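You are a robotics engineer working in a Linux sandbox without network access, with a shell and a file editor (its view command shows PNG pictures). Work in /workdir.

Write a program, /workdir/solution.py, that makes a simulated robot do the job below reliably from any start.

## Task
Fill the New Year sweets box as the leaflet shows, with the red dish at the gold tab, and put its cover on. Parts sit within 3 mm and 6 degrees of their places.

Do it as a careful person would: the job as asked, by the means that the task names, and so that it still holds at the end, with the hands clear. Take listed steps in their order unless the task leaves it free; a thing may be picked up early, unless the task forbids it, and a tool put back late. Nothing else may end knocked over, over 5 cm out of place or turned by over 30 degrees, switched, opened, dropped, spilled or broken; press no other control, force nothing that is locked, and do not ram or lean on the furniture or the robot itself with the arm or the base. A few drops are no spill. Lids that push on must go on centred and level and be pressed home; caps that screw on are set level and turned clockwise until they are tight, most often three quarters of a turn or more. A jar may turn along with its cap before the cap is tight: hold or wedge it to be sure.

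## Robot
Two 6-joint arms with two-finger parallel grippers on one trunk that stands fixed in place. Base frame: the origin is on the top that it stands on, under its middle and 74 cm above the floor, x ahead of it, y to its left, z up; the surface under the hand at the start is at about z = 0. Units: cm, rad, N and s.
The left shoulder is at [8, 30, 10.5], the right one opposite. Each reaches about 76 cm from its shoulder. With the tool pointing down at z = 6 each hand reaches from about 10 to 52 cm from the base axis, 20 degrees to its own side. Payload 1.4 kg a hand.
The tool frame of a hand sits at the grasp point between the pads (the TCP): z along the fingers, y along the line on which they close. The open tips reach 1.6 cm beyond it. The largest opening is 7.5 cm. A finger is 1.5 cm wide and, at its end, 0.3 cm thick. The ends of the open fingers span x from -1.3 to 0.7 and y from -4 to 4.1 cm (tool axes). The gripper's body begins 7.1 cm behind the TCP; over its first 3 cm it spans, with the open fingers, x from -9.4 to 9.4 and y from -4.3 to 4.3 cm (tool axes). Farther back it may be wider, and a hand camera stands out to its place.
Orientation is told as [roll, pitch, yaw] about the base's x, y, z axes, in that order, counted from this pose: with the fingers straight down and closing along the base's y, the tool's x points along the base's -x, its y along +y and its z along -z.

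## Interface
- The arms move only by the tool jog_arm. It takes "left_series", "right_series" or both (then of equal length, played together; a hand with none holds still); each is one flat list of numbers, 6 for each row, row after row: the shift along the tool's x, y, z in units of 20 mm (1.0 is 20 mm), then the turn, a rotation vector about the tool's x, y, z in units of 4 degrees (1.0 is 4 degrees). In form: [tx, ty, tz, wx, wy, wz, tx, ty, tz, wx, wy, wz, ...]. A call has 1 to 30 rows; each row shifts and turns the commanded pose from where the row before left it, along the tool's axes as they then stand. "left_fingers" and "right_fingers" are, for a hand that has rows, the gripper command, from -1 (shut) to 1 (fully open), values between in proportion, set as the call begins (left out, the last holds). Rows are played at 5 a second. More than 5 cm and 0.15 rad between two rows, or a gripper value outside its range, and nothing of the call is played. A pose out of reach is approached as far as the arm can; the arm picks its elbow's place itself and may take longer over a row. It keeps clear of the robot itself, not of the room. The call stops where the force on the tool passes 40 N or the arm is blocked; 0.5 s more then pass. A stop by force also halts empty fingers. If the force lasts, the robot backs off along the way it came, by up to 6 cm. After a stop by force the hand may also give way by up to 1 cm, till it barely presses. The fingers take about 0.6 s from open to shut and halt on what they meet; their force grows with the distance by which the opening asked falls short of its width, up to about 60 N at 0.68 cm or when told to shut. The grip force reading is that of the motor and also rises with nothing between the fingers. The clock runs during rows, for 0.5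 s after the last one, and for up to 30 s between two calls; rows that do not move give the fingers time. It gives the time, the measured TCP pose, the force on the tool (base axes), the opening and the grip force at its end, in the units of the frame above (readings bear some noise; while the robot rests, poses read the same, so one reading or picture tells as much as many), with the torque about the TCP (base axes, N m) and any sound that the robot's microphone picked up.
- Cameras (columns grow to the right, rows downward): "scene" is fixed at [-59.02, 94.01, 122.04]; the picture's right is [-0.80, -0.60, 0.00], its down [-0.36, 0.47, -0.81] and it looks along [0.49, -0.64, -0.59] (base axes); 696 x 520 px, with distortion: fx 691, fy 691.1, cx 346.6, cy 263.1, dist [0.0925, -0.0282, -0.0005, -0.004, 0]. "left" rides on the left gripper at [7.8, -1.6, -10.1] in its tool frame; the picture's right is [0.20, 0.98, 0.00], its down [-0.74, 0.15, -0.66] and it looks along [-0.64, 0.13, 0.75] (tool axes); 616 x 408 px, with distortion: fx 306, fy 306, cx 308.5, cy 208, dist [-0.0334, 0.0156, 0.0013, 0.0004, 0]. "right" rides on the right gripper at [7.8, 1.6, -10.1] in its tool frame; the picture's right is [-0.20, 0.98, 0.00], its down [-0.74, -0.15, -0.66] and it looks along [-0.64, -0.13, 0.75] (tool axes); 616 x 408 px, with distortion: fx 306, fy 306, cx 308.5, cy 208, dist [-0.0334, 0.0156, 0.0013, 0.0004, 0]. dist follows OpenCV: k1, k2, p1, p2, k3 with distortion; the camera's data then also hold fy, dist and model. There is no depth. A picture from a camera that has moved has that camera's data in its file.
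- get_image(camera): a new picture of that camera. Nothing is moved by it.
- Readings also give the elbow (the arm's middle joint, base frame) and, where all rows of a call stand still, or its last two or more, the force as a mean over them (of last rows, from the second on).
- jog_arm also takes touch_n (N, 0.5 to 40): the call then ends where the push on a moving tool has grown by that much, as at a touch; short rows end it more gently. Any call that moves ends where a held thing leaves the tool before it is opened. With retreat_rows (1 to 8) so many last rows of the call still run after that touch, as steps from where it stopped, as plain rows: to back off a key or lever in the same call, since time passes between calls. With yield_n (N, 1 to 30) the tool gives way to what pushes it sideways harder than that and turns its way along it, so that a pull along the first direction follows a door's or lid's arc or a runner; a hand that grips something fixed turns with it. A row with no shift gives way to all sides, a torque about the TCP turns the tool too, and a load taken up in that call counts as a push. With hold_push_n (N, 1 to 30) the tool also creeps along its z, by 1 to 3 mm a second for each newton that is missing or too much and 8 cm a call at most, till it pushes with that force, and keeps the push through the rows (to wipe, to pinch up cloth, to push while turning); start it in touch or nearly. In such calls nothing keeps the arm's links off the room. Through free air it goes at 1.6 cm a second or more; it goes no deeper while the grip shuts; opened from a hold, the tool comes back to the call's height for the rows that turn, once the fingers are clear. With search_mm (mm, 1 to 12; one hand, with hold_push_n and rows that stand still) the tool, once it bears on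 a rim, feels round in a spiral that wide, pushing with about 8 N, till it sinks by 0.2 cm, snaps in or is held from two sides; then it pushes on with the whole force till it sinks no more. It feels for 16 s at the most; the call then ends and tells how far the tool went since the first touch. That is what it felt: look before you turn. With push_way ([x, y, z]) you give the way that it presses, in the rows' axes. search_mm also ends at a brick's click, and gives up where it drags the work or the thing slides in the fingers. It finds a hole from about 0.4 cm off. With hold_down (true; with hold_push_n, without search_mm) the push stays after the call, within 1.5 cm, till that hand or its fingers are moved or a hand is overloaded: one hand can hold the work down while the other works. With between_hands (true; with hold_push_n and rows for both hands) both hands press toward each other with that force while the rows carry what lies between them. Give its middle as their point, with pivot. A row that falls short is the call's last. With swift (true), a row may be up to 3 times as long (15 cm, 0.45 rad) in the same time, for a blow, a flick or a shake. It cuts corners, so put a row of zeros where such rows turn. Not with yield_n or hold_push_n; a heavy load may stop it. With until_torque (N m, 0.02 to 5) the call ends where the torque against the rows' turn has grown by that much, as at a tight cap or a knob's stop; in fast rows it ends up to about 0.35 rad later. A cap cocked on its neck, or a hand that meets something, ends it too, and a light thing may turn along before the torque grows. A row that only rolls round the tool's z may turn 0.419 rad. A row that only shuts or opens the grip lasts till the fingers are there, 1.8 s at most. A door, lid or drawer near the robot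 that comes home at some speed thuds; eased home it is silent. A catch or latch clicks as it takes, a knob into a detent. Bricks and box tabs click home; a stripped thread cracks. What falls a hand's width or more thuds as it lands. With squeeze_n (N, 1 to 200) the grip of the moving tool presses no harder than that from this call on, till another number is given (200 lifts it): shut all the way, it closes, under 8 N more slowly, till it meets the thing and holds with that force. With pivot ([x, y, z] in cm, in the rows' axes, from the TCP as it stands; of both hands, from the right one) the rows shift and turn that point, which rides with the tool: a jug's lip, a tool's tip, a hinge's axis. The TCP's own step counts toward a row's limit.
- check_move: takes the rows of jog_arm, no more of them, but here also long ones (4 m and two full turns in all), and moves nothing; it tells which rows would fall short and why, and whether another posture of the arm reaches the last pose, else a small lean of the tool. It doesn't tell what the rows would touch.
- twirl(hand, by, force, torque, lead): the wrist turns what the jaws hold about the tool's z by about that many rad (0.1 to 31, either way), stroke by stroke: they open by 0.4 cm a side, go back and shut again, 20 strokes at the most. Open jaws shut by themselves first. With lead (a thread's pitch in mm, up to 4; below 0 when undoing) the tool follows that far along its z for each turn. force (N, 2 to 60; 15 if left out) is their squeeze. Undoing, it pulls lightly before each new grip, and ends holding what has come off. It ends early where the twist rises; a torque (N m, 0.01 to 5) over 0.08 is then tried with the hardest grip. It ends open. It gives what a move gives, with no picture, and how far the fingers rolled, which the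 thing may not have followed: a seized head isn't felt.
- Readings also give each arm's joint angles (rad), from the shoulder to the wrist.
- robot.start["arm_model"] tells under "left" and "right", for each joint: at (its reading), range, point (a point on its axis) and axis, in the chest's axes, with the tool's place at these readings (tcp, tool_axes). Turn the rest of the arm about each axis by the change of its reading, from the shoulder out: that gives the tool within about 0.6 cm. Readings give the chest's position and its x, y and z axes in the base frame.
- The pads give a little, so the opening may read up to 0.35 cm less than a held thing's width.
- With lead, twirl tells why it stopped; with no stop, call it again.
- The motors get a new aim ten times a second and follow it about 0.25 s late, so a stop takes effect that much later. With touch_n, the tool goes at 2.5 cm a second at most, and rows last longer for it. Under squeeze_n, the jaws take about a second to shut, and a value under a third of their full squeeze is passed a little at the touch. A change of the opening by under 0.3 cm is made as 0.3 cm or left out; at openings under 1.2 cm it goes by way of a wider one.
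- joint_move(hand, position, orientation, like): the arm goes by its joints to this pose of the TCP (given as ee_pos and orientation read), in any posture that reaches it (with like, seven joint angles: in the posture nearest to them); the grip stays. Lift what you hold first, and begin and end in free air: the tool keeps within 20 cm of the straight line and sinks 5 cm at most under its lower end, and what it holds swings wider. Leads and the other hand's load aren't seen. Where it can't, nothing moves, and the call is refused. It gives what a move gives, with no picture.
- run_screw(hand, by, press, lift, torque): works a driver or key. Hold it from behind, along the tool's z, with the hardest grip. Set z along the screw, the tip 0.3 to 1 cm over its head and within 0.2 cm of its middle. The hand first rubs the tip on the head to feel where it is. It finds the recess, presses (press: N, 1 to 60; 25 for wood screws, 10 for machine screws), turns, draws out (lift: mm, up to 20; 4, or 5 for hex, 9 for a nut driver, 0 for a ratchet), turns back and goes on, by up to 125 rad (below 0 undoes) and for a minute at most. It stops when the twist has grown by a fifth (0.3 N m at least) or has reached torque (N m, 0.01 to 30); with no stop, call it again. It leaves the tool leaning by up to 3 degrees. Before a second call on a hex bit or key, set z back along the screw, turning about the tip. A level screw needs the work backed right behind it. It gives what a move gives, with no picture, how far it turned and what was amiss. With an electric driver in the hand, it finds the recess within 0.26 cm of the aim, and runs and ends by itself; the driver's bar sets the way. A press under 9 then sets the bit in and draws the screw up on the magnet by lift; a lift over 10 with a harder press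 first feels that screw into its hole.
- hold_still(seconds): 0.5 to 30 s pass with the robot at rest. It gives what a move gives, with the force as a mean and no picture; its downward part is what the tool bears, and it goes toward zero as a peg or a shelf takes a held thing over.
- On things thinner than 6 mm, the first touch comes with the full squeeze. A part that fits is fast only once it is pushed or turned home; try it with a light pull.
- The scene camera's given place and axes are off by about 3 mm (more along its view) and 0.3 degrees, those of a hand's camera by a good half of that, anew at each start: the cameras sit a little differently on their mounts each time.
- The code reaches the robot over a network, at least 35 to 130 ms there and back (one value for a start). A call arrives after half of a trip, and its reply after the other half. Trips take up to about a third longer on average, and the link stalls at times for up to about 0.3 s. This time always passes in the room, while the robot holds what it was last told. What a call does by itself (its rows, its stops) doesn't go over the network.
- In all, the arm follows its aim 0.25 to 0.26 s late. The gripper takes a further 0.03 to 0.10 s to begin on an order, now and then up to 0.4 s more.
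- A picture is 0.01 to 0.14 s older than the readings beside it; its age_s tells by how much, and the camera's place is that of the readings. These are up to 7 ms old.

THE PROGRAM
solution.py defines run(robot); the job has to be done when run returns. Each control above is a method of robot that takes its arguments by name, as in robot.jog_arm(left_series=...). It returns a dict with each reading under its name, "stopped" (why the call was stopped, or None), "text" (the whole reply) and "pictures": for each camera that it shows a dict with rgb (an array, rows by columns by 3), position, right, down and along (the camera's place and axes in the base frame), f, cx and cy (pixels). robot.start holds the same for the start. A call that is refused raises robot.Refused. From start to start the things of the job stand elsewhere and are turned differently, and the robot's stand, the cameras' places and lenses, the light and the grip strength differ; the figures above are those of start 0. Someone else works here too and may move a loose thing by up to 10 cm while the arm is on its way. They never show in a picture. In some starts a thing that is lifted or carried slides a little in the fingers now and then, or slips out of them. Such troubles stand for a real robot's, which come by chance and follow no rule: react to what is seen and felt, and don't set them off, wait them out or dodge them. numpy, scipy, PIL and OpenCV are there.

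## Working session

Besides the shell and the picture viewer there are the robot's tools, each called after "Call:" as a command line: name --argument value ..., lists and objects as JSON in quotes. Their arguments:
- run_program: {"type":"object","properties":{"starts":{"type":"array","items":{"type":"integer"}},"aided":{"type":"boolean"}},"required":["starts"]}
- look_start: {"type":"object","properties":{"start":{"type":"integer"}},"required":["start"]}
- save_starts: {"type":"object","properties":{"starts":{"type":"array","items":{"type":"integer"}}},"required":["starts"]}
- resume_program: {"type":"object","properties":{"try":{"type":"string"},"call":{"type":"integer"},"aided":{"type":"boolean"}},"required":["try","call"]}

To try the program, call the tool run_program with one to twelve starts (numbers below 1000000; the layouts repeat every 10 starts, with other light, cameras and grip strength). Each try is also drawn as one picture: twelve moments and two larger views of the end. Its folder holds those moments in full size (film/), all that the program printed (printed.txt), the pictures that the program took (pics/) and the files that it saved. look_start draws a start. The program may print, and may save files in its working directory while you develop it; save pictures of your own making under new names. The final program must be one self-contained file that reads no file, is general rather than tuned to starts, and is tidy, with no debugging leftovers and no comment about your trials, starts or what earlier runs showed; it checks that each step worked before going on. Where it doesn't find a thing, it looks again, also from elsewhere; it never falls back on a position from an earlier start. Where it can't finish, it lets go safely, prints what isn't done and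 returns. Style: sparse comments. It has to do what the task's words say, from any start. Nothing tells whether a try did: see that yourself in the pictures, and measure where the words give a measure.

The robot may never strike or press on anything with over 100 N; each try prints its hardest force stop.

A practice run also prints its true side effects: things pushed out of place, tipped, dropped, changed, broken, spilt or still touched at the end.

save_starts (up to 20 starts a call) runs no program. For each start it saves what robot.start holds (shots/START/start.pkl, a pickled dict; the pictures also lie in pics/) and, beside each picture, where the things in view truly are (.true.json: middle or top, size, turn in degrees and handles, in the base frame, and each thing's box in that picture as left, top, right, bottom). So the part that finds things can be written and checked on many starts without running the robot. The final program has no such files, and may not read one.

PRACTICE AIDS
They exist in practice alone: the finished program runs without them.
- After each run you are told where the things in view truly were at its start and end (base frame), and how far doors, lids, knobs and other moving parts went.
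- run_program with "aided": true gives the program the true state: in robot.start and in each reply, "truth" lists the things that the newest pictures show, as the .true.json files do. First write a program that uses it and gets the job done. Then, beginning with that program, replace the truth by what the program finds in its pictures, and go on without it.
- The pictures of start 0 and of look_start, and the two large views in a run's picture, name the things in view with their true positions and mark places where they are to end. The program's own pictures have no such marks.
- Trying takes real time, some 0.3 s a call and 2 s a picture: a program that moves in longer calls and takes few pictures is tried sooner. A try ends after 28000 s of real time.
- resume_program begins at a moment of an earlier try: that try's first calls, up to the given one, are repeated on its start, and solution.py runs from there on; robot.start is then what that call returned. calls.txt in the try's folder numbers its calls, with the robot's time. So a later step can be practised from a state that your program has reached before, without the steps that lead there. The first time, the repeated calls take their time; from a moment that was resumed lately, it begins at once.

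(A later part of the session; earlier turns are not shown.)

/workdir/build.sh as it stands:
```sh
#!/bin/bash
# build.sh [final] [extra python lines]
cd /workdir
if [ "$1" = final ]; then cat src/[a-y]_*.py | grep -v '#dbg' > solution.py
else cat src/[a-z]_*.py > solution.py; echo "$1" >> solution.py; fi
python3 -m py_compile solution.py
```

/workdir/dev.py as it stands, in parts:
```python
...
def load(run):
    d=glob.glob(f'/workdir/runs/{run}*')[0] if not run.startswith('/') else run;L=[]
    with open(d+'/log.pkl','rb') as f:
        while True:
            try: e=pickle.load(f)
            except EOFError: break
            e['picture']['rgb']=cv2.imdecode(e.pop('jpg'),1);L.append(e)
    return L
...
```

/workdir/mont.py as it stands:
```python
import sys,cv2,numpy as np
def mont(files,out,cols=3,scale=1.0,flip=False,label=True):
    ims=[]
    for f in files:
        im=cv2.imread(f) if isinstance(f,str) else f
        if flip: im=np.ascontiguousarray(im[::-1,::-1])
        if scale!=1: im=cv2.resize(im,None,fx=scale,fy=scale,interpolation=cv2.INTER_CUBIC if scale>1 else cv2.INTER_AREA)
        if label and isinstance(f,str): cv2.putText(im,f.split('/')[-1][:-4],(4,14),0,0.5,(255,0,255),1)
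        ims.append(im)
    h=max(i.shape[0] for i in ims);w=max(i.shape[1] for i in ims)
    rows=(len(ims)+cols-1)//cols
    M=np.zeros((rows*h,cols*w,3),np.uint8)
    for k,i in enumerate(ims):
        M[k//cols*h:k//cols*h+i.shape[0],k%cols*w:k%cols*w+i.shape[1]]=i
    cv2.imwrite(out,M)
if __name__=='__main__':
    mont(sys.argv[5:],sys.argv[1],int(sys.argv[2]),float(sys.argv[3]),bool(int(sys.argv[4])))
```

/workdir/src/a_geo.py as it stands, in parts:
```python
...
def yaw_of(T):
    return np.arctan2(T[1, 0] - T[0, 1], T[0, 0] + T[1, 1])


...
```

View /workdir/runs/029_start131/film.png

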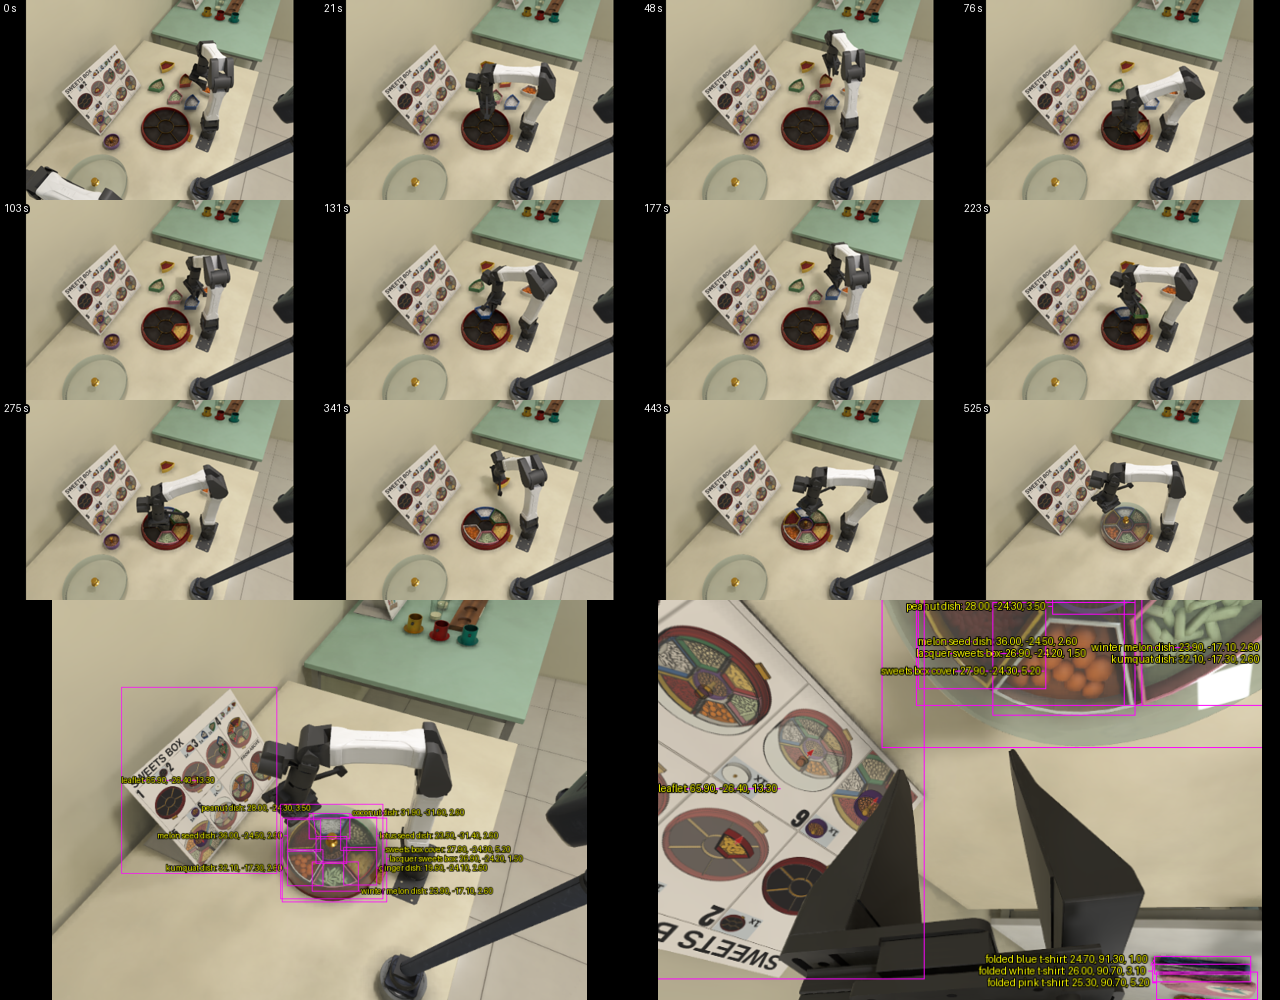

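Call:
run_program --starts '[2150,3161,4172,5183,6194,7205,8216,9227,10238,11249,512341,733338]'

```text
start 2150: the program ran to its end; ended at 359 s after 277 calls; force stops 0; side effects: none; picture: runs/030_start2150/film.png
truly, at the start (base frame, cm): lacquer sweets box middle [29.0, -21.0, 1.5], turned -87.0 degrees; ginger dish middle [29.8, -64.0, 1.6], turned -102.0 degrees; lotus seed dish middle [47.0, -45.7, 1.6], turned 178.0 degrees; coconut dish middle [17.7, -42.3, 1.6], turned -175.0 degrees; melon seed dish middle [46.6, -62.1, 1.6], turned 4.0 degrees; kumquat dish middle [4.6, -59.8, 1.6], turned -125.0 degrees; winter melon dish middle [33.2, -43.4, 1.6], turned -106.0 degrees; peanut dish middle [50.0, -9.0, 2.5], turned -89.0 degrees; sweets box cover middle [28.5, 11.9, 4.2], turned -177.0 degrees
truly, at the end (base frame, cm): lacquer sweets box middle [29.0, -21.0, 1.5], turned -87.0 degrees; ginger dish middle [21.7, -21.3, 2.6], turned 92.0 degrees; lotus seed dish middle [47.0, -45.7, 1.6], turned 178.0 degrees; coconut dish middle [34.4, -27.9, 2.6], turned -148.0 degrees; melon seed dish middle [46.6, -62.1, 1.6], turned 4.0 degrees; kumquat dish middle [4.6, -59.8, 1.6], turned -125.0 degrees; winter melon dish middle [33.2, -43.4, 1.6], turned -106.0 degrees; peanut dish middle [50.0, -9.0, 2.5], turned -89.0 degrees; sweets box cover middle [28.5, 11.9, 4.2], turned -177.0 degrees; leaflet middle [65.2, -28.0, 13.3], turned -90.0 degrees
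Trying the green part again: it is out of reach.
Trying the green part again: it is out of reach.
Trying the green part again: it is out of reach.
Trying the green part again: it is out of reach.
Trying the green part again: it is out of reach.
Trying the green part again: it is out of reach.
Trying the green part again: it is out of reach.
Trying the green part again: it is out of reach.
Trying the green part again: it is out of reach.
Trying the green part again: it is out of reach.
Trying the green part again: it is out of reach.
Trying the green part again: it is out of reach.
Trying the green part again: it is out of reach.
Trying the green part again: it is out of reach.
Stopped: the green part would not go in. Not in place: green, pink, white, yellow, purple, cover.

start 3161: the program ran to its end; ended at 531 s after 433 calls; force stops 0; side effects: none; picture: runs/030_start3161/film.png
truly, at the start (base frame, cm): lacquer sweets box middle [26.9, -24.2, 1.5], turned -92.0 degrees; ginger dish middle [30.6, -61.7, 1.6], turned -86.0 degrees; lotus seed dish middle [45.1, -50.0, 1.6], turned -109.0 degrees; coconut dish middle [20.7, -46.0, 1.6], turned -95.0 degrees; melon seed dish middle [48.2, -69.8, 1.6], turned 66.0 degrees; kumquat dish middle [14.1, -59.9, 1.6], turned 5.0 degrees; winter melon dish middle [31.1, -45.8, 1.6], turned -91.0 degrees; peanut dish middle [48.8, -4.1, 2.5], turned -74.0 degrees; sweets box cover middle [42.0, 17.3, 4.2], turned -6.0 degrees
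truly, at the end (base frame, cm): lacquer sweets box middle [26.9, -24.2, 1.5], turned -92.0 degrees; ginger dish middle [19.6, -24.1, 2.6], turned 88.0 degrees; lotus seed dish middle [23.5, -31.4, 2.6], turned 149.0 degrees; coconut dish middle [31.9, -31.5, 2.6], turned -151.0 degrees; melon seed dish middle [36.0, -24.5, 2.6], turned -91.0 degrees; kumquat dish middle [32.1, -17.3, 2.6], turned -31.0 degrees; winter melon dish middle [23.9, -17.1, 2.6], turned 28.0 degrees; peanut dish middle [27.8, -24.4, 3.5], turned -94.0 degrees; sweets box cover middle [27.9, -24.4, 5.2], turned -38.0 degrees; leaflet middle [65.9, -26.4, 13.3], turned -92.0 degrees; folded pink t-shirt middle [25.3, 90.7, 5.2], turned -90.0 degrees; folded white t-shirt middle [26.0, 90.7, 3.1], turned -89.0 degrees; folded blue t-shirt middle [24.7, 91.3, 1.0], turned -91.0 degrees
Trying the white part again: it has slipped out of the fingers.

start 4172: the program ran to its end; ended at 455 s after 354 calls; force stops 0; side effects: none; picture: runs/030_start4172/film.png
truly, at the start (base frame, cm): lacquer sweets box middle [26.2, -24.2, 1.5], turned -90.0 degrees; ginger dish middle [28.9, -62.8, 1.6], turned 76.0 degrees; lotus seed dish middle [51.2, -55.6, 1.6], turned -16.0 degrees; coconut dish middle [7.1, -50.7, 1.6], turned -115.0 degrees; melon seed dish middle [55.6, -70.9, 1.6], turned -70.0 degrees; kumquat dish middle [7.1, -65.7, 1.6], turned -98.0 degrees; winter melon dish middle [35.3, -45.7, 1.6], turned -80.0 degrees; peanut dish middle [48.9, -14.8, 2.5], turned -88.0 degrees; sweets box cover middle [35.3, 10.8, 4.2], turned 175.0 degrees
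truly, at the end (base frame, cm): lacquer sweets box middle [26.2, -24.2, 1.5], turned -90.0 degrees; ginger dish middle [18.9, -24.2, 2.6], turned 90.0 degrees; lotus seed dish middle [23.0, -31.5, 2.6], turned 151.0 degrees; coconut dish middle [31.2, -31.3, 2.6], turned -149.0 degrees; melon seed dish middle [35.3, -24.2, 2.6], turned -90.0 degrees; kumquat dish middle [31.2, -17.1, 2.6], turned -30.0 degrees; winter melon dish middle [23.0, -17.1, 2.6], turned 30.0 degrees; peanut dish middle [27.1, -24.2, 3.5], turned -88.0 degrees; sweets box cover middle [27.1, -24.3, 5.2], turned 141.0 degrees; leaflet middle [65.9, -25.0, 13.3], turned -90.0 degrees; folded pink t-shirt middle [25.3, 90.7, 5.2], turned -90.0 degrees; folded white t-shirt middle [26.0, 90.7, 3.1], turned -89.0 degrees; folded blue t-shirt middle [24.7, 91.3, 1.0], turned -91.0 degrees

start 5183: the program ran to its end; ended at 498 s after 385 calls; force stops 0; side effects: none; picture: runs/030_start5183/film.png
truly, at the start (base frame, cm): lacquer sweets box middle [29.1, -21.5, 1.5], turned -88.0 degrees; ginger dish middle [31.1, -72.0, 1.6], turned 84.0 degrees; lotus seed dish middle [45.9, -47.5, 1.6], turned -104.0 degrees; coconut dish middle [10.6, -46.8, 1.6], turned 34.0 degrees; melon seed dish middle [60.5, -60.1, 1.6], turned 11.0 degrees; kumquat dish middle [8.1, -65.8, 1.6], turned 144.0 degrees; winter melon dish middle [31.4, -52.1, 1.6], turned -83.0 degrees; peanut dish middle [49.9, -10.9, 2.5], turned -87.0 degrees; sweets box cover middle [36.0, 12.7, 4.2], turned 72.0 degrees; leaflet middle [65.7, -26.6, 13.3], turned -90.0 degrees
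truly, at the end (base frame, cm): lacquer sweets box middle [29.1, -21.5, 1.5], turned -88.0 degrees; ginger dish middle [21.8, -21.8, 2.6], turned 92.0 degrees; lotus seed dish middle [26.2, -28.9, 2.6], turned 153.0 degrees; coconut dish middle [34.3, -28.5, 2.6], turned -148.0 degrees; melon seed dish middle [38.4, -21.2, 2.6], turned -88.0 degrees; kumquat dish middle [33.9, -14.2, 2.6], turned -28.0 degrees; winter melon dish middle [25.7, -14.5, 2.6], turned 32.0 degrees; peanut dish middle [30.0, -21.6, 3.5], turned -91.0 degrees; sweets box cover middle [29.9, -21.5, 5.2], turned 38.0 degrees; leaflet middle [65.7, -26.6, 13.3], turned -90.0 degrees; folded pink t-shirt middle [25.3, 90.7, 5.2], turned -90.0 degrees; folded white t-shirt middle [26.0, 90.7, 3.1], turned -89.0 degrees; folded blue t-shirt middle [24.7, 91.3, 1.0], turned -91.0 degrees
Trying the blue part again: it has slipped out of the fingers.
Trying the yellow part again: it has slipped out of the fingers.

start 6194: the program ran to its end; ended at 431 s after 336 calls; force stops 0; side effects: none; picture: runs/030_start6194/film.png
truly, at the start (base frame, cm): lacquer sweets box middle [29.7, -23.9, 1.5], turned -178.0 degrees; ginger dish middle [30.3, -64.0, 1.6], turned -89.0 degrees; lotus seed dish middle [46.0, -49.6, 1.6], turned -109.0 degrees; coconut dish middle [17.8, -52.4, 1.6], turned 11.0 degrees; melon seed dish middle [50.6, -64.3, 1.6], turned -156.0 degrees; kumquat dish middle [14.7, -64.8, 1.6], turned -152.0 degrees; winter melon dish middle [34.5, -50.7, 1.6], turned -88.0 degrees; peanut dish middle [50.3, -14.0, 2.5], turned -86.0 degrees; sweets box cover middle [39.3, 10.4, 4.2], turned -71.0 degrees
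truly, at the end (base frame, cm): lacquer sweets box middle [29.7, -23.9, 1.5], turned -178.0 degrees; ginger dish middle [29.4, -16.6, 2.6], turned 2.0 degrees; lotus seed dish middle [22.4, -21.0, 2.6], turned 62.0 degrees; coconut dish middle [22.7, -29.2, 2.6], turned 122.0 degrees; melon seed dish middle [30.1, -33.0, 2.6], turned -178.0 degrees; kumquat dish middle [37.1, -28.7, 2.6], turned -118.0 degrees; winter melon dish middle [36.8, -20.4, 2.6], turned -57.0 degrees; peanut dish middle [29.7, -24.9, 3.5], turned -95.0 degrees; sweets box cover middle [29.7, -24.8, 5.2], turned -107.0 degrees; leaflet middle [66.2, -28.8, 13.3], turned -90.0 degrees; folded pink t-shirt middle [25.3, 90.7, 5.2], turned -90.0 degrees; folded white t-shirt middle [26.0, 90.7, 3.1], turned -89.0 degrees; folded blue t-shirt middle [24.7, 91.3, 1.0], turned -91.0 degrees

start 7205: the program ran to its end; ended at 418 s after 332 calls; force stops 0; side effects: none; picture: runs/030_start7205/film.png
truly, at the start (base frame, cm): lacquer sweets box middle [29.1, -25.0, 1.5], turned -86.0 degrees; ginger dish middle [29.8, -63.4, 1.6], turned -84.0 degrees; lotus seed dish middle [42.2, -48.6, 1.6], turned -86.0 degrees; coconut dish middle [20.0, -47.0, 1.6], turned -87.0 degrees; melon seed dish middle [47.3, -72.9, 1.6], turned 23.0 degrees; kumquat dish middle [15.4, -62.9, 1.6], turned -131.0 degrees; winter melon dish middle [30.2, -47.2, 1.6], turned -92.0 degrees; peanut dish middle [50.0, -18.0, 2.5], turned -92.0 degrees; sweets box cover middle [36.3, 12.1, 4.2], turned -67.0 degrees
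truly, at the end (base frame, cm): lacquer sweets box middle [29.1, -25.0, 1.5], turned -86.0 degrees; ginger dish middle [21.8, -25.6, 2.6], turned 94.0 degrees; lotus seed dish middle [26.4, -32.3, 2.6], turned 154.0 degrees; coconut dish middle [34.5, -31.9, 2.6], turned -147.0 degrees; melon seed dish middle [38.4, -24.5, 2.6], turned -86.0 degrees; kumquat dish middle [33.6, -17.7, 2.6], turned -26.0 degrees; winter melon dish middle [25.6, -18.2, 2.6], turned 34.0 degrees; peanut dish middle [30.0, -25.1, 3.5], turned -88.0 degrees; sweets box cover middle [30.1, -25.1, 5.2], turned -108.0 degrees; leaflet middle [65.7, -27.8, 13.3], turned -90.0 degrees; folded pink t-shirt middle [25.3, 90.7, 5.2], turned -90.0 degrees; folded white t-shirt middle [26.0, 90.7, 3.1], turned -89.0 degrees; folded blue t-shirt middle [24.7, 91.3, 1.0], turned -91.0 degrees

start 8216: the program ran to its end; ended at 565 s after 416 calls; force stops 0; side effects: none; picture: runs/030_start8216/film.png
truly, at the start (base frame, cm): lacquer sweets box middle [27.9, -20.6, 1.5], turned -84.0 degrees; ginger dish middle [26.9, -67.1, 1.6], turned 134.0 degrees; lotus seed dish middle [44.9, -49.2, 1.6], turned 70.0 degrees; coconut dish middle [10.6, -47.2, 1.6], turned 38.0 degrees; melon seed dish middle [57.7, -63.8, 1.6], turned -33.0 degrees; kumquat dish middle [6.2, -61.8, 1.6], turned -177.0 degrees; winter melon dish middle [31.8, -52.0, 1.6], turned -89.0 degrees; peanut dish middle [49.5, -12.2, 2.5], turned -82.0 degrees; sweets box cover middle [38.4, 16.2, 4.2], turned 102.0 degrees
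truly, at the end (base frame, cm): lacquer sweets box middle [27.8, -20.6, 1.5], turned -84.0 degrees; ginger dish middle [20.4, -21.4, 2.6], turned 97.0 degrees; lotus seed dish middle [25.4, -28.0, 2.6], turned 157.0 degrees; coconut dish middle [33.6, -27.2, 2.6], turned -144.0 degrees; melon seed dish middle [36.9, -19.6, 2.6], turned -83.0 degrees; kumquat dish middle [32.0, -12.9, 2.6], turned -23.0 degrees; winter melon dish middle [23.8, -13.9, 2.6], turned 37.0 degrees; peanut dish middle [28.7, -20.6, 3.5], turned -86.0 degrees; sweets box cover middle [28.7, -20.6, 5.2], turned 75.0 degrees; leaflet middle [65.9, -23.3, 13.3], turned -91.0 degrees; folded pink t-shirt middle [25.3, 90.7, 5.2], turned -90.0 degrees; folded white t-shirt middle [26.0, 90.7, 3.1], turned -89.0 degrees; folded blue t-shirt middle [24.7, 91.3, 1.0], turned -91.0 degrees
Trying the pink part again: it is not in sight.

start 9227: the program ran to its end; ended at 403 s after 329 calls; force stops 0; side effects: none; picture: runs/030_start9227/film.png
truly, at the start (base frame, cm): lacquer sweets box middle [30.3, -24.3, 1.5], turned -91.0 degrees; ginger dish middle [22.9, -74.8, 1.6], turned -14.0 degrees; lotus seed dish middle [45.2, -47.2, 1.6], turned -91.0 degrees; coconut dish middle [20.3, -46.0, 1.6], turned -99.0 degrees; melon seed dish middle [41.5, -64.5, 1.6], turned -88.0 degrees; kumquat dish middle [11.4, -60.4, 1.6], turned -19.0 degrees; winter melon dish middle [31.0, -50.1, 1.6], turned -91.0 degrees; peanut dish middle [50.3, -12.8, 2.5], turned -93.0 degrees; sweets box cover middle [38.3, 9.4, 4.2], turned -82.0 degrees
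truly, at the end (base frame, cm): lacquer sweets box middle [30.3, -24.3, 1.5], turned -91.0 degrees; ginger dish middle [22.9, -24.1, 2.6], turned 89.0 degrees; lotus seed dish middle [26.9, -31.5, 2.6], turned 150.0 degrees; coconut dish middle [35.1, -31.5, 2.6], turned -151.0 degrees; melon seed dish middle [39.5, -24.4, 2.6], turned -91.0 degrees; kumquat dish middle [35.4, -17.3, 2.6], turned -31.0 degrees; winter melon dish middle [27.1, -17.1, 2.6], turned 29.0 degrees; peanut dish middle [31.1, -24.3, 3.5], turned -106.0 degrees; sweets box cover middle [31.1, -24.3, 5.2], turned -118.0 degrees; leaflet middle [66.0, -23.6, 13.3], turned -90.0 degrees; folded pink t-shirt middle [25.3, 90.7, 5.2], turned -90.0 degrees; folded white t-shirt middle [26.0, 90.7, 3.1], turned -89.0 degrees; folded blue t-shirt middle [24.7, 91.3, 1.0], turned -91.0 degrees

start 10238: the program ran to its end; ended at 521 s after 412 calls; force stops 0; side effects: none; picture: runs/030_start10238/film.png
truly, at the start (base frame, cm): lacquer sweets box middle [26.1, -22.7, 1.5], turned 179.0 degrees; ginger dish middle [28.9, -63.1, 1.6], turned -75.0 degrees; lotus seed dish middle [48.7, -45.9, 1.6], turned 72.0 degrees; coconut dish middle [15.6, -48.3, 1.6], turned -98.0 degrees; melon seed dish middle [44.2, -65.6, 1.6], turned 77.0 degrees; kumquat dish middle [11.2, -67.9, 1.6], turned 42.0 degrees; winter melon dish middle [30.7, -45.6, 1.6], turned -68.0 degrees; peanut dish middle [49.5, -14.1, 2.5], turned -92.0 degrees; sweets box cover middle [41.9, 15.9, 4.2], turned -117.0 degrees; leaflet middle [65.7, -26.3, 13.3], turned -90.0 degrees
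truly, at the end (base frame, cm): lacquer sweets box middle [26.1, -22.7, 1.5], turned 179.0 degrees; ginger dish middle [26.3, -15.4, 2.6], turned -1.0 degrees; lotus seed dish middle [19.0, -19.5, 2.6], turned 59.0 degrees; coconut dish middle [18.8, -27.7, 2.6], turned 119.0 degrees; melon seed dish middle [26.0, -32.0, 2.6], turned 180.0 degrees; kumquat dish middle [33.1, -28.1, 2.6], turned -121.0 degrees; winter melon dish middle [33.2, -19.6, 2.6], turned -61.0 degrees; peanut dish middle [26.0, -23.8, 3.5], turned -94.0 degrees; sweets box cover middle [26.0, -23.8, 5.2], turned -155.0 degrees; leaflet middle [65.7, -26.3, 13.3], turned -90.0 degrees; folded pink t-shirt middle [25.3, 90.7, 5.2], turned -90.0 degrees; folded white t-shirt middle [26.0, 90.7, 3.1], turned -89.0 degrees; folded blue t-shirt middle [24.7, 91.3, 1.0], turned -91.0 degrees
Trying the red part again: it has slid in the fingers.

start 11249: the program ran to its end; ended at 423 s after 331 calls; force stops 0; side effects: none; picture: runs/030_start11249/film.png
truly, at the start (base frame, cm): lacquer sweets box middle [27.5, -21.4, 1.5], turned -89.0 degrees; ginger dish middle [30.6, -63.4, 1.6], turned -85.0 degrees; lotus seed dish middle [46.8, -45.7, 1.6], turned 81.0 degrees; coconut dish middle [17.7, -43.2, 1.6], turned 30.0 degrees; melon seed dish middle [44.5, -60.6, 1.6], turned -176.0 degrees; kumquat dish middle [12.8, -64.8, 1.6], turned -23.0 degrees; winter melon dish middle [33.4, -46.3, 1.6], turned -89.0 degrees; peanut dish middle [49.1, -15.3, 2.5], turned -83.0 degrees; sweets box cover middle [36.7, 12.7, 4.2], turned -175.0 degrees
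truly, at the end (base frame, cm): lacquer sweets box middle [27.5, -21.4, 1.5], turned -89.0 degrees; ginger dish middle [20.1, -21.6, 2.6], turned 91.0 degrees; lotus seed dish middle [24.4, -28.7, 2.6], turned 151.0 degrees; coconut dish middle [32.7, -28.6, 2.6], turned -149.0 degrees; melon seed dish middle [36.8, -21.2, 2.6], turned -88.0 degrees; kumquat dish middle [32.4, -14.3, 2.6], turned -29.0 degrees; winter melon dish middle [24.2, -14.4, 2.6], turned 31.0 degrees; peanut dish middle [28.4, -21.5, 3.5], turned -78.0 degrees; sweets box cover middle [28.4, -21.5, 5.2], turned 152.0 degrees; leaflet middle [66.0, -19.7, 13.3], turned -90.0 degrees; folded pink t-shirt middle [25.3, 90.7, 5.2], turned -90.0 degrees; folded white t-shirt middle [26.0, 90.7, 3.1], turned -89.0 degrees; folded blue t-shirt middle [24.7, 91.3, 1.0], turned -91.0 degrees

start 512341: the program ran to its end; ended at 503 s after 395 calls; force stops 0; side effects: none; picture: runs/030_start512341/film.png
truly, at the start (base frame, cm): lacquer sweets box middle [26.9, -24.2, 1.5], turned -92.0 degrees; ginger dish middle [30.6, -61.7, 1.6], turned -86.0 degrees; lotus seed dish middle [45.1, -50.0, 1.6], turned -109.0 degrees; coconut dish middle [20.7, -46.0, 1.6], turned -95.0 degrees; melon seed dish middle [48.2, -69.8, 1.6], turned 66.0 degrees; kumquat dish middle [14.1, -59.9, 1.6], turned 5.0 degrees; winter melon dish middle [31.1, -45.8, 1.6], turned -91.0 degrees; peanut dish middle [48.8, -4.1, 2.5], turned -74.0 degrees; sweets box cover middle [42.0, 17.3, 4.2], turned -6.0 degrees
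truly, at the end (base frame, cm): lacquer sweets box middle [26.9, -24.2, 1.5], turned -92.0 degrees; ginger dish middle [19.6, -24.1, 2.6], turned 88.0 degrees; lotus seed dish middle [23.6, -31.4, 2.6], turned 149.0 degrees; coconut dish middle [31.7, -31.5, 2.6], turned -151.0 degrees; melon seed dish middle [36.2, -24.4, 2.6], turned -91.0 degrees; kumquat dish middle [32.2, -17.3, 2.6], turned -31.0 degrees; winter melon dish middle [23.9, -17.1, 2.6], turned 29.0 degrees; peanut dish middle [27.8, -24.4, 3.5], turned -99.0 degrees; sweets box cover middle [27.9, -24.3, 5.2], turned -38.0 degrees; leaflet middle [65.9, -26.4, 13.3], turned -92.0 degrees; folded pink t-shirt middle [25.3, 90.7, 5.2], turned -90.0 degrees; folded white t-shirt middle [26.0, 90.7, 3.1], turned -89.0 degrees; folded blue t-shirt middle [24.7, 91.3, 1.0], turned -91.0 degrees

start 733338: the program ran to its end; ended at 587 s after 481 calls; force stops 0; side effects: none; picture: runs/030_start733338/film.png
truly, at the start (base frame, cm): lacquer sweets box middle [26.1, -22.7, 1.5], turned 179.0 degrees; ginger dish middle [28.9, -63.1, 1.6], turned -75.0 degrees; lotus seed dish middle [48.7, -45.9, 1.6], turned 72.0 degrees; coconut dish middle [15.6, -48.3, 1.6], turned -98.0 degrees; melon seed dish middle [44.2, -65.6, 1.6], turned 77.0 degrees; kumquat dish middle [11.2, -67.9, 1.6], turned 42.0 degrees; winter melon dish middle [30.7, -45.6, 1.6], turned -68.0 degrees; peanut dish middle [49.5, -14.1, 2.5], turned -92.0 degrees; sweets box cover middle [41.9, 15.9, 4.2], turned -117.0 degrees; leaflet middle [65.7, -26.3, 13.3], turned -90.0 degrees
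truly, at the end (base frame, cm): lacquer sweets box middle [25.8, -22.6, 1.5], turned 179.0 degrees; ginger dish middle [25.9, -15.3, 2.6], turned -1.0 degrees; lotus seed dish middle [18.8, -19.3, 2.6], turned 59.0 degrees; coconut dish middle [18.7, -27.5, 2.6], turned 119.0 degrees; melon seed dish middle [25.7, -31.8, 2.6], turned 180.0 degrees; kumquat dish middle [32.8, -27.8, 2.6], turned -121.0 degrees; winter melon dish middle [32.9, -19.5, 2.6], turned -61.0 degrees; peanut dish middle [25.8, -23.5, 3.5], turned -90.0 degrees; sweets box cover middle [25.8, -23.6, 5.2], turned -148.0 degrees; leaflet middle [65.7, -26.3, 13.3], turned -90.0 degrees; folded pink t-shirt middle [25.3, 90.7, 5.2], turned -90.0 degrees; folded white t-shirt middle [26.0, 90.7, 3.1], turned -89.0 degrees; folded blue t-shirt middle [24.7, 91.3, 1.0], turned -91.0 degrees
Trying the white part again: it has slipped out of the fingers.
Trying the yellow part again: it has slid in the fingers.
Trying the purple part again: it has slipped out of the fingers.
Trying the cover part again: it has slipped out of the fingers.
```

View /workdir/runs/030_start2150/film.png

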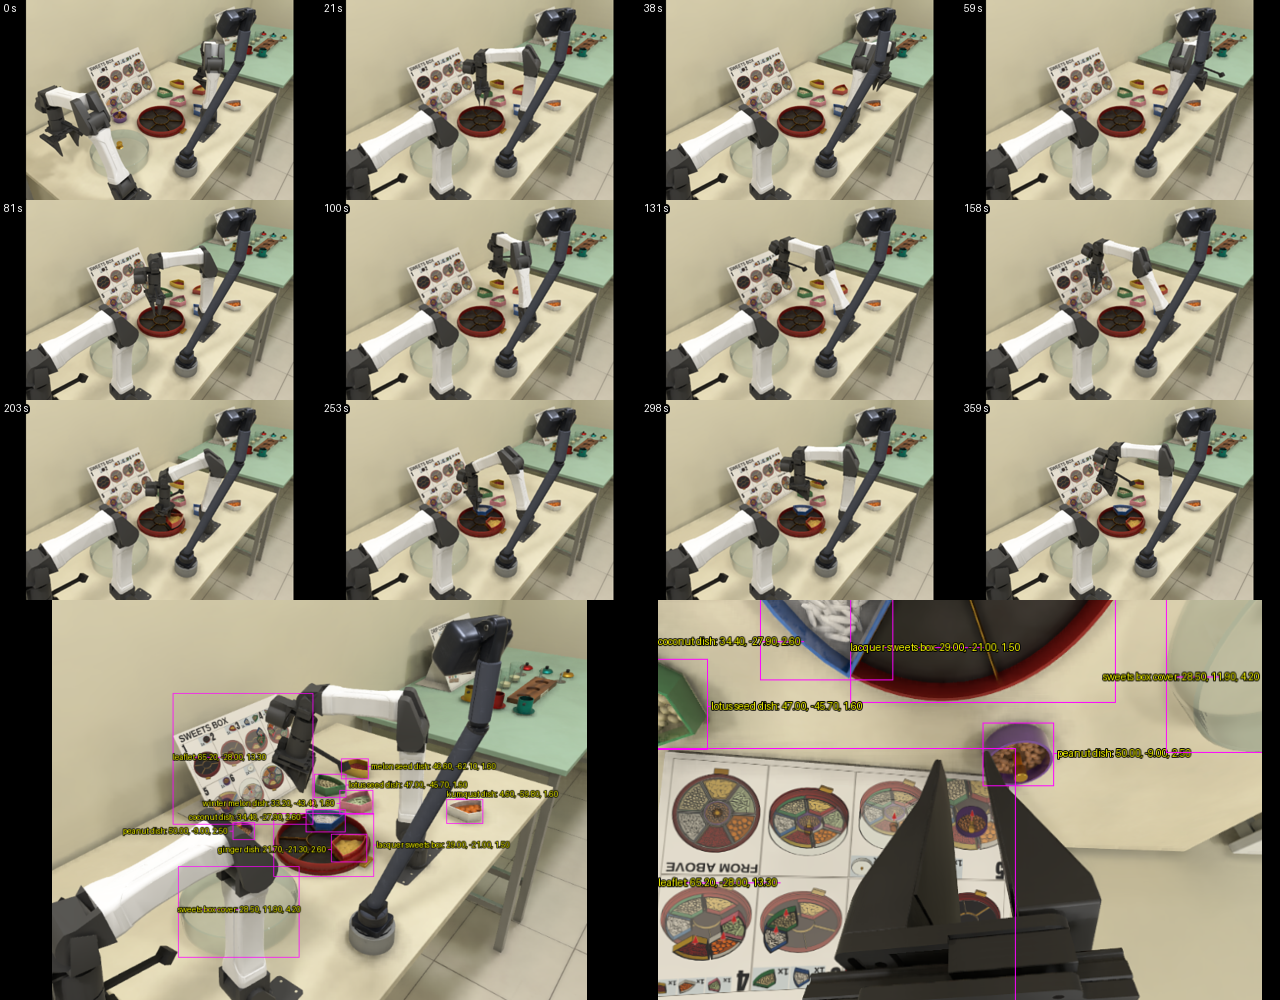

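```bash
cd /workdir && ls runs/030_start2150/pics | head -8; cat dev.py; cat show.py; grep -n 'dbg' src/e_world.py src/f_job.py | cut -c1-220; ./build.sh
```

```text
000_left.json
000_left.png
000_right.json
000_right.png
000_scene.json
000_scene.png
004_scene.json
004_scene.png
import pickle,json,glob,time,sys
from mont import mont
for f in sorted(glob.glob('/workdir/src/[a-y]_*.py')): exec(compile(open(f).read(),f,'exec'))
np.set_printoptions(precision=2,suppress=True,linewidth=220)
NAME={'ginger dish':'red','lotus seed dish':'green','coconut dish':'blue','melon seed dish':'yellow','kumquat dish':'white','winter melon dish':'pink','peanut dish':'purple','lacquer sweets box':'box','sweets box cover':'cover'}
def truth_poses(things):
    if isinstance(things,dict): things=things['things']
    out={}
    for o in things:
        n=NAME.get(o['name'])
        if n: out[n]=upright(o['centre'][0],o['centre'][1],np.radians(o['yaw']+(-90 if n=='box' else 90)),o['foot_top_z'][0])
        if n=='box': out[n]=out[n]@pose([-.9,0,0])
    return out
def shot(s): return pickle.load(open(f'/workdir/shots/{s}/start.pkl','rb')),truth_poses(json.load(open(f'/workdir/shots/{s}/pics/000_scene.true.json')))
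def draw(view,fits,s=2,flip=True,shade=True):
    rgb=view.picture['rgb']
    if shade: rgb=(rgb*(.6+.4*view.free[...,None])+(1-view.free[...,None])*[0,0,50]).clip(0,255).astype(np.uint8)
    im=cv2.resize(np.ascontiguousarray(rgb[...,::-1]),None,fx=s,fy=s,interpolation=cv2.INTER_CUBIC)
    for f in fits:
        if not hasattr(f,'edges'): continue
        uv=(view.pixels(apply(f.pose,f.edges['point']))+.5)*s-.5
        for p,g in zip(uv,f.agreeing): cv2.circle(im,tuple(int(x) for x in np.round(p*8)),8,(0,255,0) if g else (255,0,255),-1,cv2.LINE_AA,3)
    return np.ascontiguousarray(im[::-1,::-1]) if flip else im
def reading_pose(r,side):
    o=r[side+'_orientation'];return pose(r[side+'_ee_pos'],about_z(o[2])@rotation([0,o[1],0])@rotation([o[0],0,0])@FINGERS_DOWN)
def debug(*a): print(*a)
def log_view(*a): pass
def load(run):
    d=glob.glob(f'/workdir/runs/{run}*')[0] if not run.startswith('/') else run;L=[]
    with open(d+'/log.pkl','rb') as f:
        while True:
            try: e=pickle.load(f)
            except EOFError: break
            e['picture']['rgb']=cv2.imdecode(e.pop('jpg'),1);L.append(e)
    return L
def view_of(e):
    v=View(e['picture'],e['camera'])
    if e['q'] is not None:
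        v.free[-82:]=0
        for side in(1,-1):
            S=apply(inv(e['mount']),finger_sections(e['opening'],side))
            for a,b,m in zip(S,S[1:],(4,7,10)): v.blank(np.vstack([a,b]),m)
    return v
class FakeRobot:
    def __init__(s,start): s.start=start
    def check_move(s,**k): return 'every row is in reach'
def job_of(run,e):
    st=int(run.split('start')[1]);R=FakeRobot(shot(st%20 if st<20 else st%10)[0]);j=Job(R);w=j.world
    j.arm.offsets,j.arm.shift=e['cal'][:6],e['cal'][6:9];j.arm.q=j.arm.aim=e['q'];j.arm.opening=e['opening']
    w.given_mount=e['mount'];w.poses=dict(e['poses']);w.sure=set(e['sure']);w.held=e['held'];w.in_hand=e['in_hand'];w.in_box=dict(e['in_box']);w.pictures=e['n']
    w.stays={n:Stay(T) for n,T in w.poses.items() if abs(T[2,3])<.3 and n!=w.held};w.history=list(w.stays.values())
    w.oriented=True;w.handled=set(w.poses)-set(w.stays);w.leaflet=e.get('leaflet',upright(56,-27,0))
    return j
"""show.py run idx... : draws logged views with their fits"""
from dev import *
run=sys.argv[1];L=load(run);ims=[]
for i in map(int,sys.argv[2:]):
    e=L[i];v=view_of(e)
    fits=[]
    for n,(P,q,c,x) in e['fits'].items():
        loc=inv(v.camera)
        others=[(SHAPES[o],loc@T) for o,T in e['poses'].items() if o!=n and o in e['sure']]
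        inside={o:t for o,t in e['in_box'].items() if n=='box' and o!='cover'};others=[(SHAPES[o],loc@T) for o,T in e['poses'].items() if o!=n and o in e['sure'] and o not in inside];f=Fit(v,[(SHAPES[n],SHAPES[n].edges,pose())]+[(SHAPES[o],SHAPES[o].rim,t) for o,t in inside.items()],P,others,(.01,.01,.01,.001,.001,.001),.1);fits.append(f)
    im=draw(v,fits,s=1.5 if e['q'] is not None else 1.2,flip=e['q'] is not None)
    for n,(P,q,c,x) in e['fits'].items():
        p=v.pixels(P[:3,3])*1.5;p=(np.array(im.shape[1::-1])-p).clip(20,[im.shape[1]-80,im.shape[0]-10])
        cv2.putText(im,f'{n} {q:.2f}',tuple(int(t) for t in p),0,.55,(255,255,0),2)
    cv2.putText(im,str(i),(5,25),0,.8,(0,255,255),2)
    c=np.zeros((624,924,3),np.uint8);c[:im.shape[0],:im.shape[1]]=im[:624,:924];ims.append(c)
while len(ims)%2 and len(ims)>1: ims.append(ims[0]*0)
cv2.imwrite('/tmp/a.png',np.vstack([np.hstack(ims[i:i+2]) for i in range(0,len(ims),2)]))
src/e_world.py:28:    debug('leaflet', best[0])  #dbg
src/e_world.py:90:        log_view(view, None, {})  #dbg
src/e_world.py:172:        debug('  follow', name, [f'{f.quality:.2f}/{f.count:.0f}' for f in fits])  #dbg
src/e_world.py:210:                debug('  as seated', name, f'{seated.quality:.2f}/{seated.count:.0f}', f'{fits[0].quality:.2f}/{fits[0].count:.0f}')  #dbg
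src/e_world.py:227:        if wanted: debug('  sought', name, [f'{f.quality:.2f}/{f.count:.0f}' for f in fits])  #dbg
src/e_world.py:256:        log_view(view, q, fits, self)  #dbg
src/e_world.py:261:        if length(miss[:2]) < 3: debug('seated?', name, miss[:3] * 10, np.degrees(miss[3:]))  #dbg
src/e_world.py:277:        if jumped and moved < np.inf and stay.sightings: debug('  new stay', name, moved)  #dbg
src/e_world.py:304:        if not self.oriented or scores.argmax(): debug('tab', scores)  #dbg
src/f_job.py:138:        debug('NO ROUTE', T[:3, 3])  #dbg
src/f_job.py:220:        debug('inspected', unproven)  #dbg
src/f_job.py:265:                if best[0] != effort: debug('  not allowed', effort, take[:3, 3], leave[:3, 3])  #dbg
src/f_job.py:274:        debug('plan', name, len(picks), 'direct', best[0])  #dbg
src/f_job.py:289:            debug('  staged', staged[0])  #dbg
src/f_job.py:322:        debug('pick', name, change, 'grasp', grasp[:3, 3], np.degrees(lean_of(-grasp)), 'lean', np.degrees(lean_of(place)))  #dbg
src/f_job.py:333:        debug('gripped', arm.opening, arm.reply['right_finger_force'], arm.reply['right_wrist_force'], (arm.tool()[:3, 3] - T[:3, 3]) * 10)  #dbg
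src/f_job.py:342:        debug('in hand', slide[:3] * 10, np.degrees(slide[3:]), arm.opening)  #dbg
src/f_job.py:458:            debug('insert', level, attempt, miss[:3] * 10, np.degrees(miss[3:]), self.arm.opening)  #dbg
src/f_job.py:471:            debug('bottom', miss[:3] * 10, np.degrees(miss[3:]))  #dbg
src/f_job.py:543:        debug('COVER', *np.array(misses) * 10)  #dbg
src/f_job.py:558:                save_state(self, name)  #dbg
src/f_job.py:567:                debug('SLIPPED' if isinstance(trouble, Slipped) else 'TROUBLE', name, trouble)  #dbg
src/f_job.py:589:        debug('cal', np.degrees(job.arm.offsets), job.arm.shift, job.world.mount_error[:3], np.degrees(job.world.mount_error[3:]))  #dbg
src/f_job.py:590:        for n, T in job.world.poses.items(): debug(n, T[:2, 3], np.degrees(yaw_of(T)))  #dbg
```

Call:
run_program --starts '[2150]'

```text
start 2150: the program ran to its end; ended at 372 s after 292 calls; force stops 0; side effects: none; picture: runs/031_start2150/film.png
truly, at the start (base frame, cm): lacquer sweets box middle [29.0, -21.0, 1.5], turned -87.0 degrees; ginger dish middle [29.8, -64.0, 1.6], turned -102.0 degrees; lotus seed dish middle [47.0, -45.7, 1.6], turned 178.0 degrees; coconut dish middle [17.7, -42.3, 1.6], turned -175.0 degrees; melon seed dish middle [46.6, -62.1, 1.6], turned 4.0 degrees; kumquat dish middle [4.6, -59.8, 1.6], turned -125.0 degrees; winter melon dish middle [33.2, -43.4, 1.6], turned -106.0 degrees; peanut dish middle [50.0, -9.0, 2.5], turned -89.0 degrees; sweets box cover middle [28.5, 11.9, 4.2], turned -177.0 degrees
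truly, at the end (base frame, cm): lacquer sweets box middle [29.0, -21.0, 1.5], turned -87.0 degrees; ginger dish middle [21.7, -21.3, 2.6], turned 93.0 degrees; lotus seed dish middle [47.0, -45.7, 1.6], turned 178.0 degrees; coconut dish middle [34.3, -27.9, 2.6], turned -148.0 degrees; melon seed dish middle [46.6, -62.1, 1.6], turned 4.0 degrees; kumquat dish middle [4.6, -59.8, 1.6], turned -125.0 degrees; winter melon dish middle [33.2, -43.4, 1.6], turned -106.0 degrees; peanut dish middle [50.0, -9.0, 2.5], turned -89.0 degrees; sweets box cover middle [28.5, 11.9, 4.2], turned -177.0 degrees; leaflet middle [65.2, -28.0, 13.3], turned -90.0 degrees
Trying the red part again: there is no way to carry it.
Trying the green part again: it is out of reach.
Trying the green part again: it is out of reach.
Trying the green part again: it is out of reach.
Trying the green part again: it is out of reach.
Trying the green part again: it is out of reach.
Trying the green part again: it is out of reach.
Trying the green part again: it is out of reach.
Trying the green part again: it is out of reach.
Trying the green part again: it is out of reach.
Trying the green part again: it is out of reach.
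Trying the green part again: it is out of reach.
Trying the green part again: it is out of reach.
Trying the green part again: it is out of reach.
Trying the green part again: it is out of reach.
Stopped: the green part would not go in. Not in place: green, pink, white, yellow, purple, cover.
```

```bash
cd /workdir && head -90 runs/031_start2150/debug.txt | cut -c1-200; python3 - <<'E'
from dev import *
L=load('031_start2150')
for i in (0,1,5,len(L)-1):
    e=L[i]
    if 'poses' in e:
        print(i,e['leaflet'][:2,3],np.degrees(yaw_of(e['leaflet'])),e['sure'])
        for n,T in e['poses'].items(): print('  ',n,T[:3,3],round(np.degrees(yaw_of(T))))
E
```

```text
leaflet 0.08
  sought box ['0.93/256', '0.65/170', '0.62/187']
tab [0. 0. 0. 0. 0. 0.]
LOOK 1 t 11.6 tcp [ 25.41 -20.27  14.51] box:0.93/256
  sought box ['0.81/243', '0.81/242', '0.81/242']
tab [0.  0.  0.  0.8 0.  0. ]
LOOK 2 t 15.4 tcp [ 28.78 -22.01  14.63] box:0.81/243
  sought box ['0.90/237', '0.90/237', '0.90/237']
LOOK 3 t 21.6 tcp [ 26.46 -17.79  14.59] box:0.90/237
LOOK 4 t 25.2 tcp [ 25.58 -20.91  16.19] box:0.96/229 green:0.70/87
LOOK 5 t 27.9 tcp [ 20.38 -20.23  10.44] box:0.90/216 pink:0.59/97
  sought red ['0.72/93', '0.27/40', '0.27/42', '0.10/17']
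LOOK 6 t 33.4 tcp [ 28.44 -62.13  11.4 ] red:0.72/93 yellow:0.89/144
  sought white ['0.88/140', '0.19/27', '0.12/16', '0.13/17']
LOOK 7 t 37.1 tcp [  4.08 -57.21  14.47] white:0.88/140
  sought blue ['0.95/104', '0.36/40', '0.34/37', '0.29/34']
LOOK 9 t 40.6 tcp [ 18.02 -42.54  14.69] green:0.72/101 blue:0.95/104 white:0.85/137 pink:0.84/131
  sought purple ['0.01/1']
LOOK 11 t 44.0 tcp [  3.98 -57.18  14.78] white:0.87/143
  sought purple ['0.04/4']
LOOK 12 t 47.3 tcp [  1.66 -58.42  14.54] red:0.74/84 blue:0.76/32 yellow:0.66/92 white:0.93/130
  sought purple ['0.00/0']
LOOK 13 t 52.3 tcp [  6.01 -59.01  14.61] white:0.91/123
  sought purple ['0.05/3']
LOOK 14 t 58.9 tcp [  1.18 -60.2   14.56] box:0.85/85 blue:0.74/127 white:0.94/155 pink:0.61/52
  sought purple ['0.02/1']
LOOK 15 t 67.8 tcp [  5.96 -60.8   14.52] blue:0.87/85 white:0.86/141
  sought purple ['0.01/1']
LOOK 16 t 70.3 tcp [ 12.24 -55.35  17.26] blue:0.75/81 white:0.89/122
  sought purple ['0.00/0']
LOOK 17 t 72.7 tcp [ 25.62 -47.13  17.24] red:0.75/110 blue:0.78/118 white:0.72/44
  sought purple []
LOOK 18 t 75.3 tcp [ 32.45 -33.43  17.25] box:0.89/96 green:0.81/134 blue:0.72/102 yellow:0.60/102 pink:0.78/92
  sought purple ['0.03/1']
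LOOK 19 t 78.1 tcp [ 30.51 -18.1   17.19] box:0.81/222 blue:0.79/119 white:0.56/47 pink:0.75/39
  sought purple ['0.61/86']
LOOK 20 t 80.8 tcp [20.45 -6.53 17.31] box:0.93/191 blue:0.78/137 purple:0.61/86
  sought cover ['0.12/16']
LOOK 22 t 85.3 tcp [ 32.04 -46.79  19.06] red:0.79/122 green:0.81/140 yellow:0.75/36 pink:0.98/74
  sought cover ['0.06/6']
LOOK 23 t 88.5 tcp [ 31.85 -49.16  19.03] box:0.94/81 red:0.88/55 green:0.66/76 yellow:0.67/115 pink:0.92/145
  sought cover ['0.03/4']
LOOK 24 t 93.6 tcp [ 35.29 -48.42  16.05] red:0.89/44 green:0.76/62 blue:0.95/68 yellow:0.66/119 white:0.72/119 pink:0.88/68
  sought cover ['0.06/6']
LOOK 25 t 100.2 tcp [ 35.52 -50.27  15.64] box:0.78/216 green:0.77/63 blue:0.93/77 yellow:0.93/85 pink:0.85/129
  sought cover ['0.10/15']
LOOK 26 t 108.9 tcp [ 36.24 -48.65  15.54] box:0.96/36 red:0.84/72 blue:0.83/136 yellow:0.92/126 pink:0.66/111
  sought cover []
LOOK 27 t 112.6 tcp [  4.18 -53.24  17.2 ] white:0.90/130
  sought cover ['0.08/9']
LOOK 28 t 115.0 tcp [ 17.65 -49.91  17.07] red:0.80/146 blue:0.88/46 white:0.78/49
  sought cover ['0.16/17']
LOOK 29 t 117.6 tcp [ 27.85 -40.18  17.3 ] green:0.76/139 blue:0.85/136 yellow:0.69/113 white:0.71/110 pink:0.86/137
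  sought cover ['0.16/18']
LOOK 30 t 120.1 tcp [ 30.48 -26.5   17.26] box:0.94/162 red:0.69/68 blue:0.81/134 pink:0.68/59
  sought cover ['0.15/15']
LOOK 31 t 122.8 tcp [ 25.   -13.59  17.27] box:0.95/268 green:0.65/64 blue:0.86/63 yellow:0.56/46 pink:0.55/99 purple:0.69/64
  sought cover ['0.38/34']
LOOK 32 t 127.3 tcp [42.81 -7.1  15.71] purple:0.89/117
  sought cover []
LOOK 33 t 130.9 tcp [ 49.2  -31.16  15.8 ] purple:0.70/96
  sought cover ['0.04/6']
LOOK 34 t 134.8 tcp [ 40.91 -54.86  15.66] green:0.75/101 yellow:0.72/96
  sought cover ['0.05/6']
LOOK 35 t 138.6 tcp [ 20.46 -69.86  15.31] red:0.77/117 yellow:0.71/100
  sought cover []
LOOK 36 t 142.5 tcp [ -4.82 -70.44  15.33] 
  sought cover []
LOOK 37 t 154.6 tcp [36.64  1.9  15.25] box:0.93/51 purple:0.81/117
  sought cover ['0.08/10']
LOOK 38 t 158.2 tcp [ 48.81 -20.13  15.93] green:0.73/97 yellow:0.72/58
  sought cover ['0.12/13']
LOOK 39 t 162.1 tcp [ 46.69 -45.39  15.23] red:0.77/94 green:0.97/91 yellow:0.68/74
  sought cover ['0.11/14']
LOOK 40 t 165.9 tcp [ 30.52 -65.31  15.26] red:0.67/58
  sought cover []
LOOK 41 t 169.8 tcp [  6.16 -72.36  15.42] white:0.69/40
cal [ 0.41 -0.05 -0.51  5.11 -0.51 -2.58] [ 0.76  0.8  -0.56] [-0.16  0.14 -0.12] [-0.3   0.08  0.13]
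red [ 28.89 -63.16] -11.61
green [ 46.09 -44.72] -92.12
yellow [ 45.74 -61.25] 94.14
white [  3.62 -59.22] -35.14
pink [ 32.13 -42.5 ] -15.38
box [ 28.74 -19.95] -176.96
blue [ 16.65 -41.46] -85.12
purple [48.93 -7.8 ] -145.18
cover [ 35.5  -49.35] 0.0
STATE red clock 169.8 pictures 38
plan red 31 direct 2.19
LOOK 42 t 173.9 tcp [ 25.63 -62.4    8.33] red:0.75/104 white:0.71/57
1 [ 56. -28.] 0.0 {'box'}
   red [ 28.85 -63.     0.  ] -8
   green [ 46.  -44.8   0. ] -96
   yellow [ 45.65 -61.25   0.  ] 88
   white [  3.65 -59.5    0.  ] -32
   pink [ 32.35 -42.7    0.  ] -16
   box [ 28.48 -19.67   0.  ] 1
5 [ 56. -28.] 0.0 {'green', 'box', 'pink'}
   red [ 28.85 -63.     0.  ] -8
   green [ 46.18 -44.72   0.  ] -92
   yellow [ 45.65 -61.25   0.  ] 88
   white [  3.65 -59.5    0.  ] -32
   pink [ 32.08 -42.48   0.  ] -15
   box [ 28.53 -20.     0.  ] -177
73 [ 56. -28.] 0.0 {'box', 'green', 'purple', 'white', 'pink', 'yellow', 'red', 'blue'}
   red [ 20.54 -20.37   0.97] -177
   green [ 46.09 -44.75   0.  ] -92
   yellow [ 45.72 -61.21   0.  ] 94
   white [  3.59 -59.18   0.  ] -35
   pink [ 32.13 -42.53   0.  ] -16
   box [ 28.78 -19.95   0.  ] -177
   blue [ 33.25 -26.87   0.97] -57
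   purple [48.98 -7.84  0.  ] -120
   cover [ 35.5  -49.35   0.  ] 0
```

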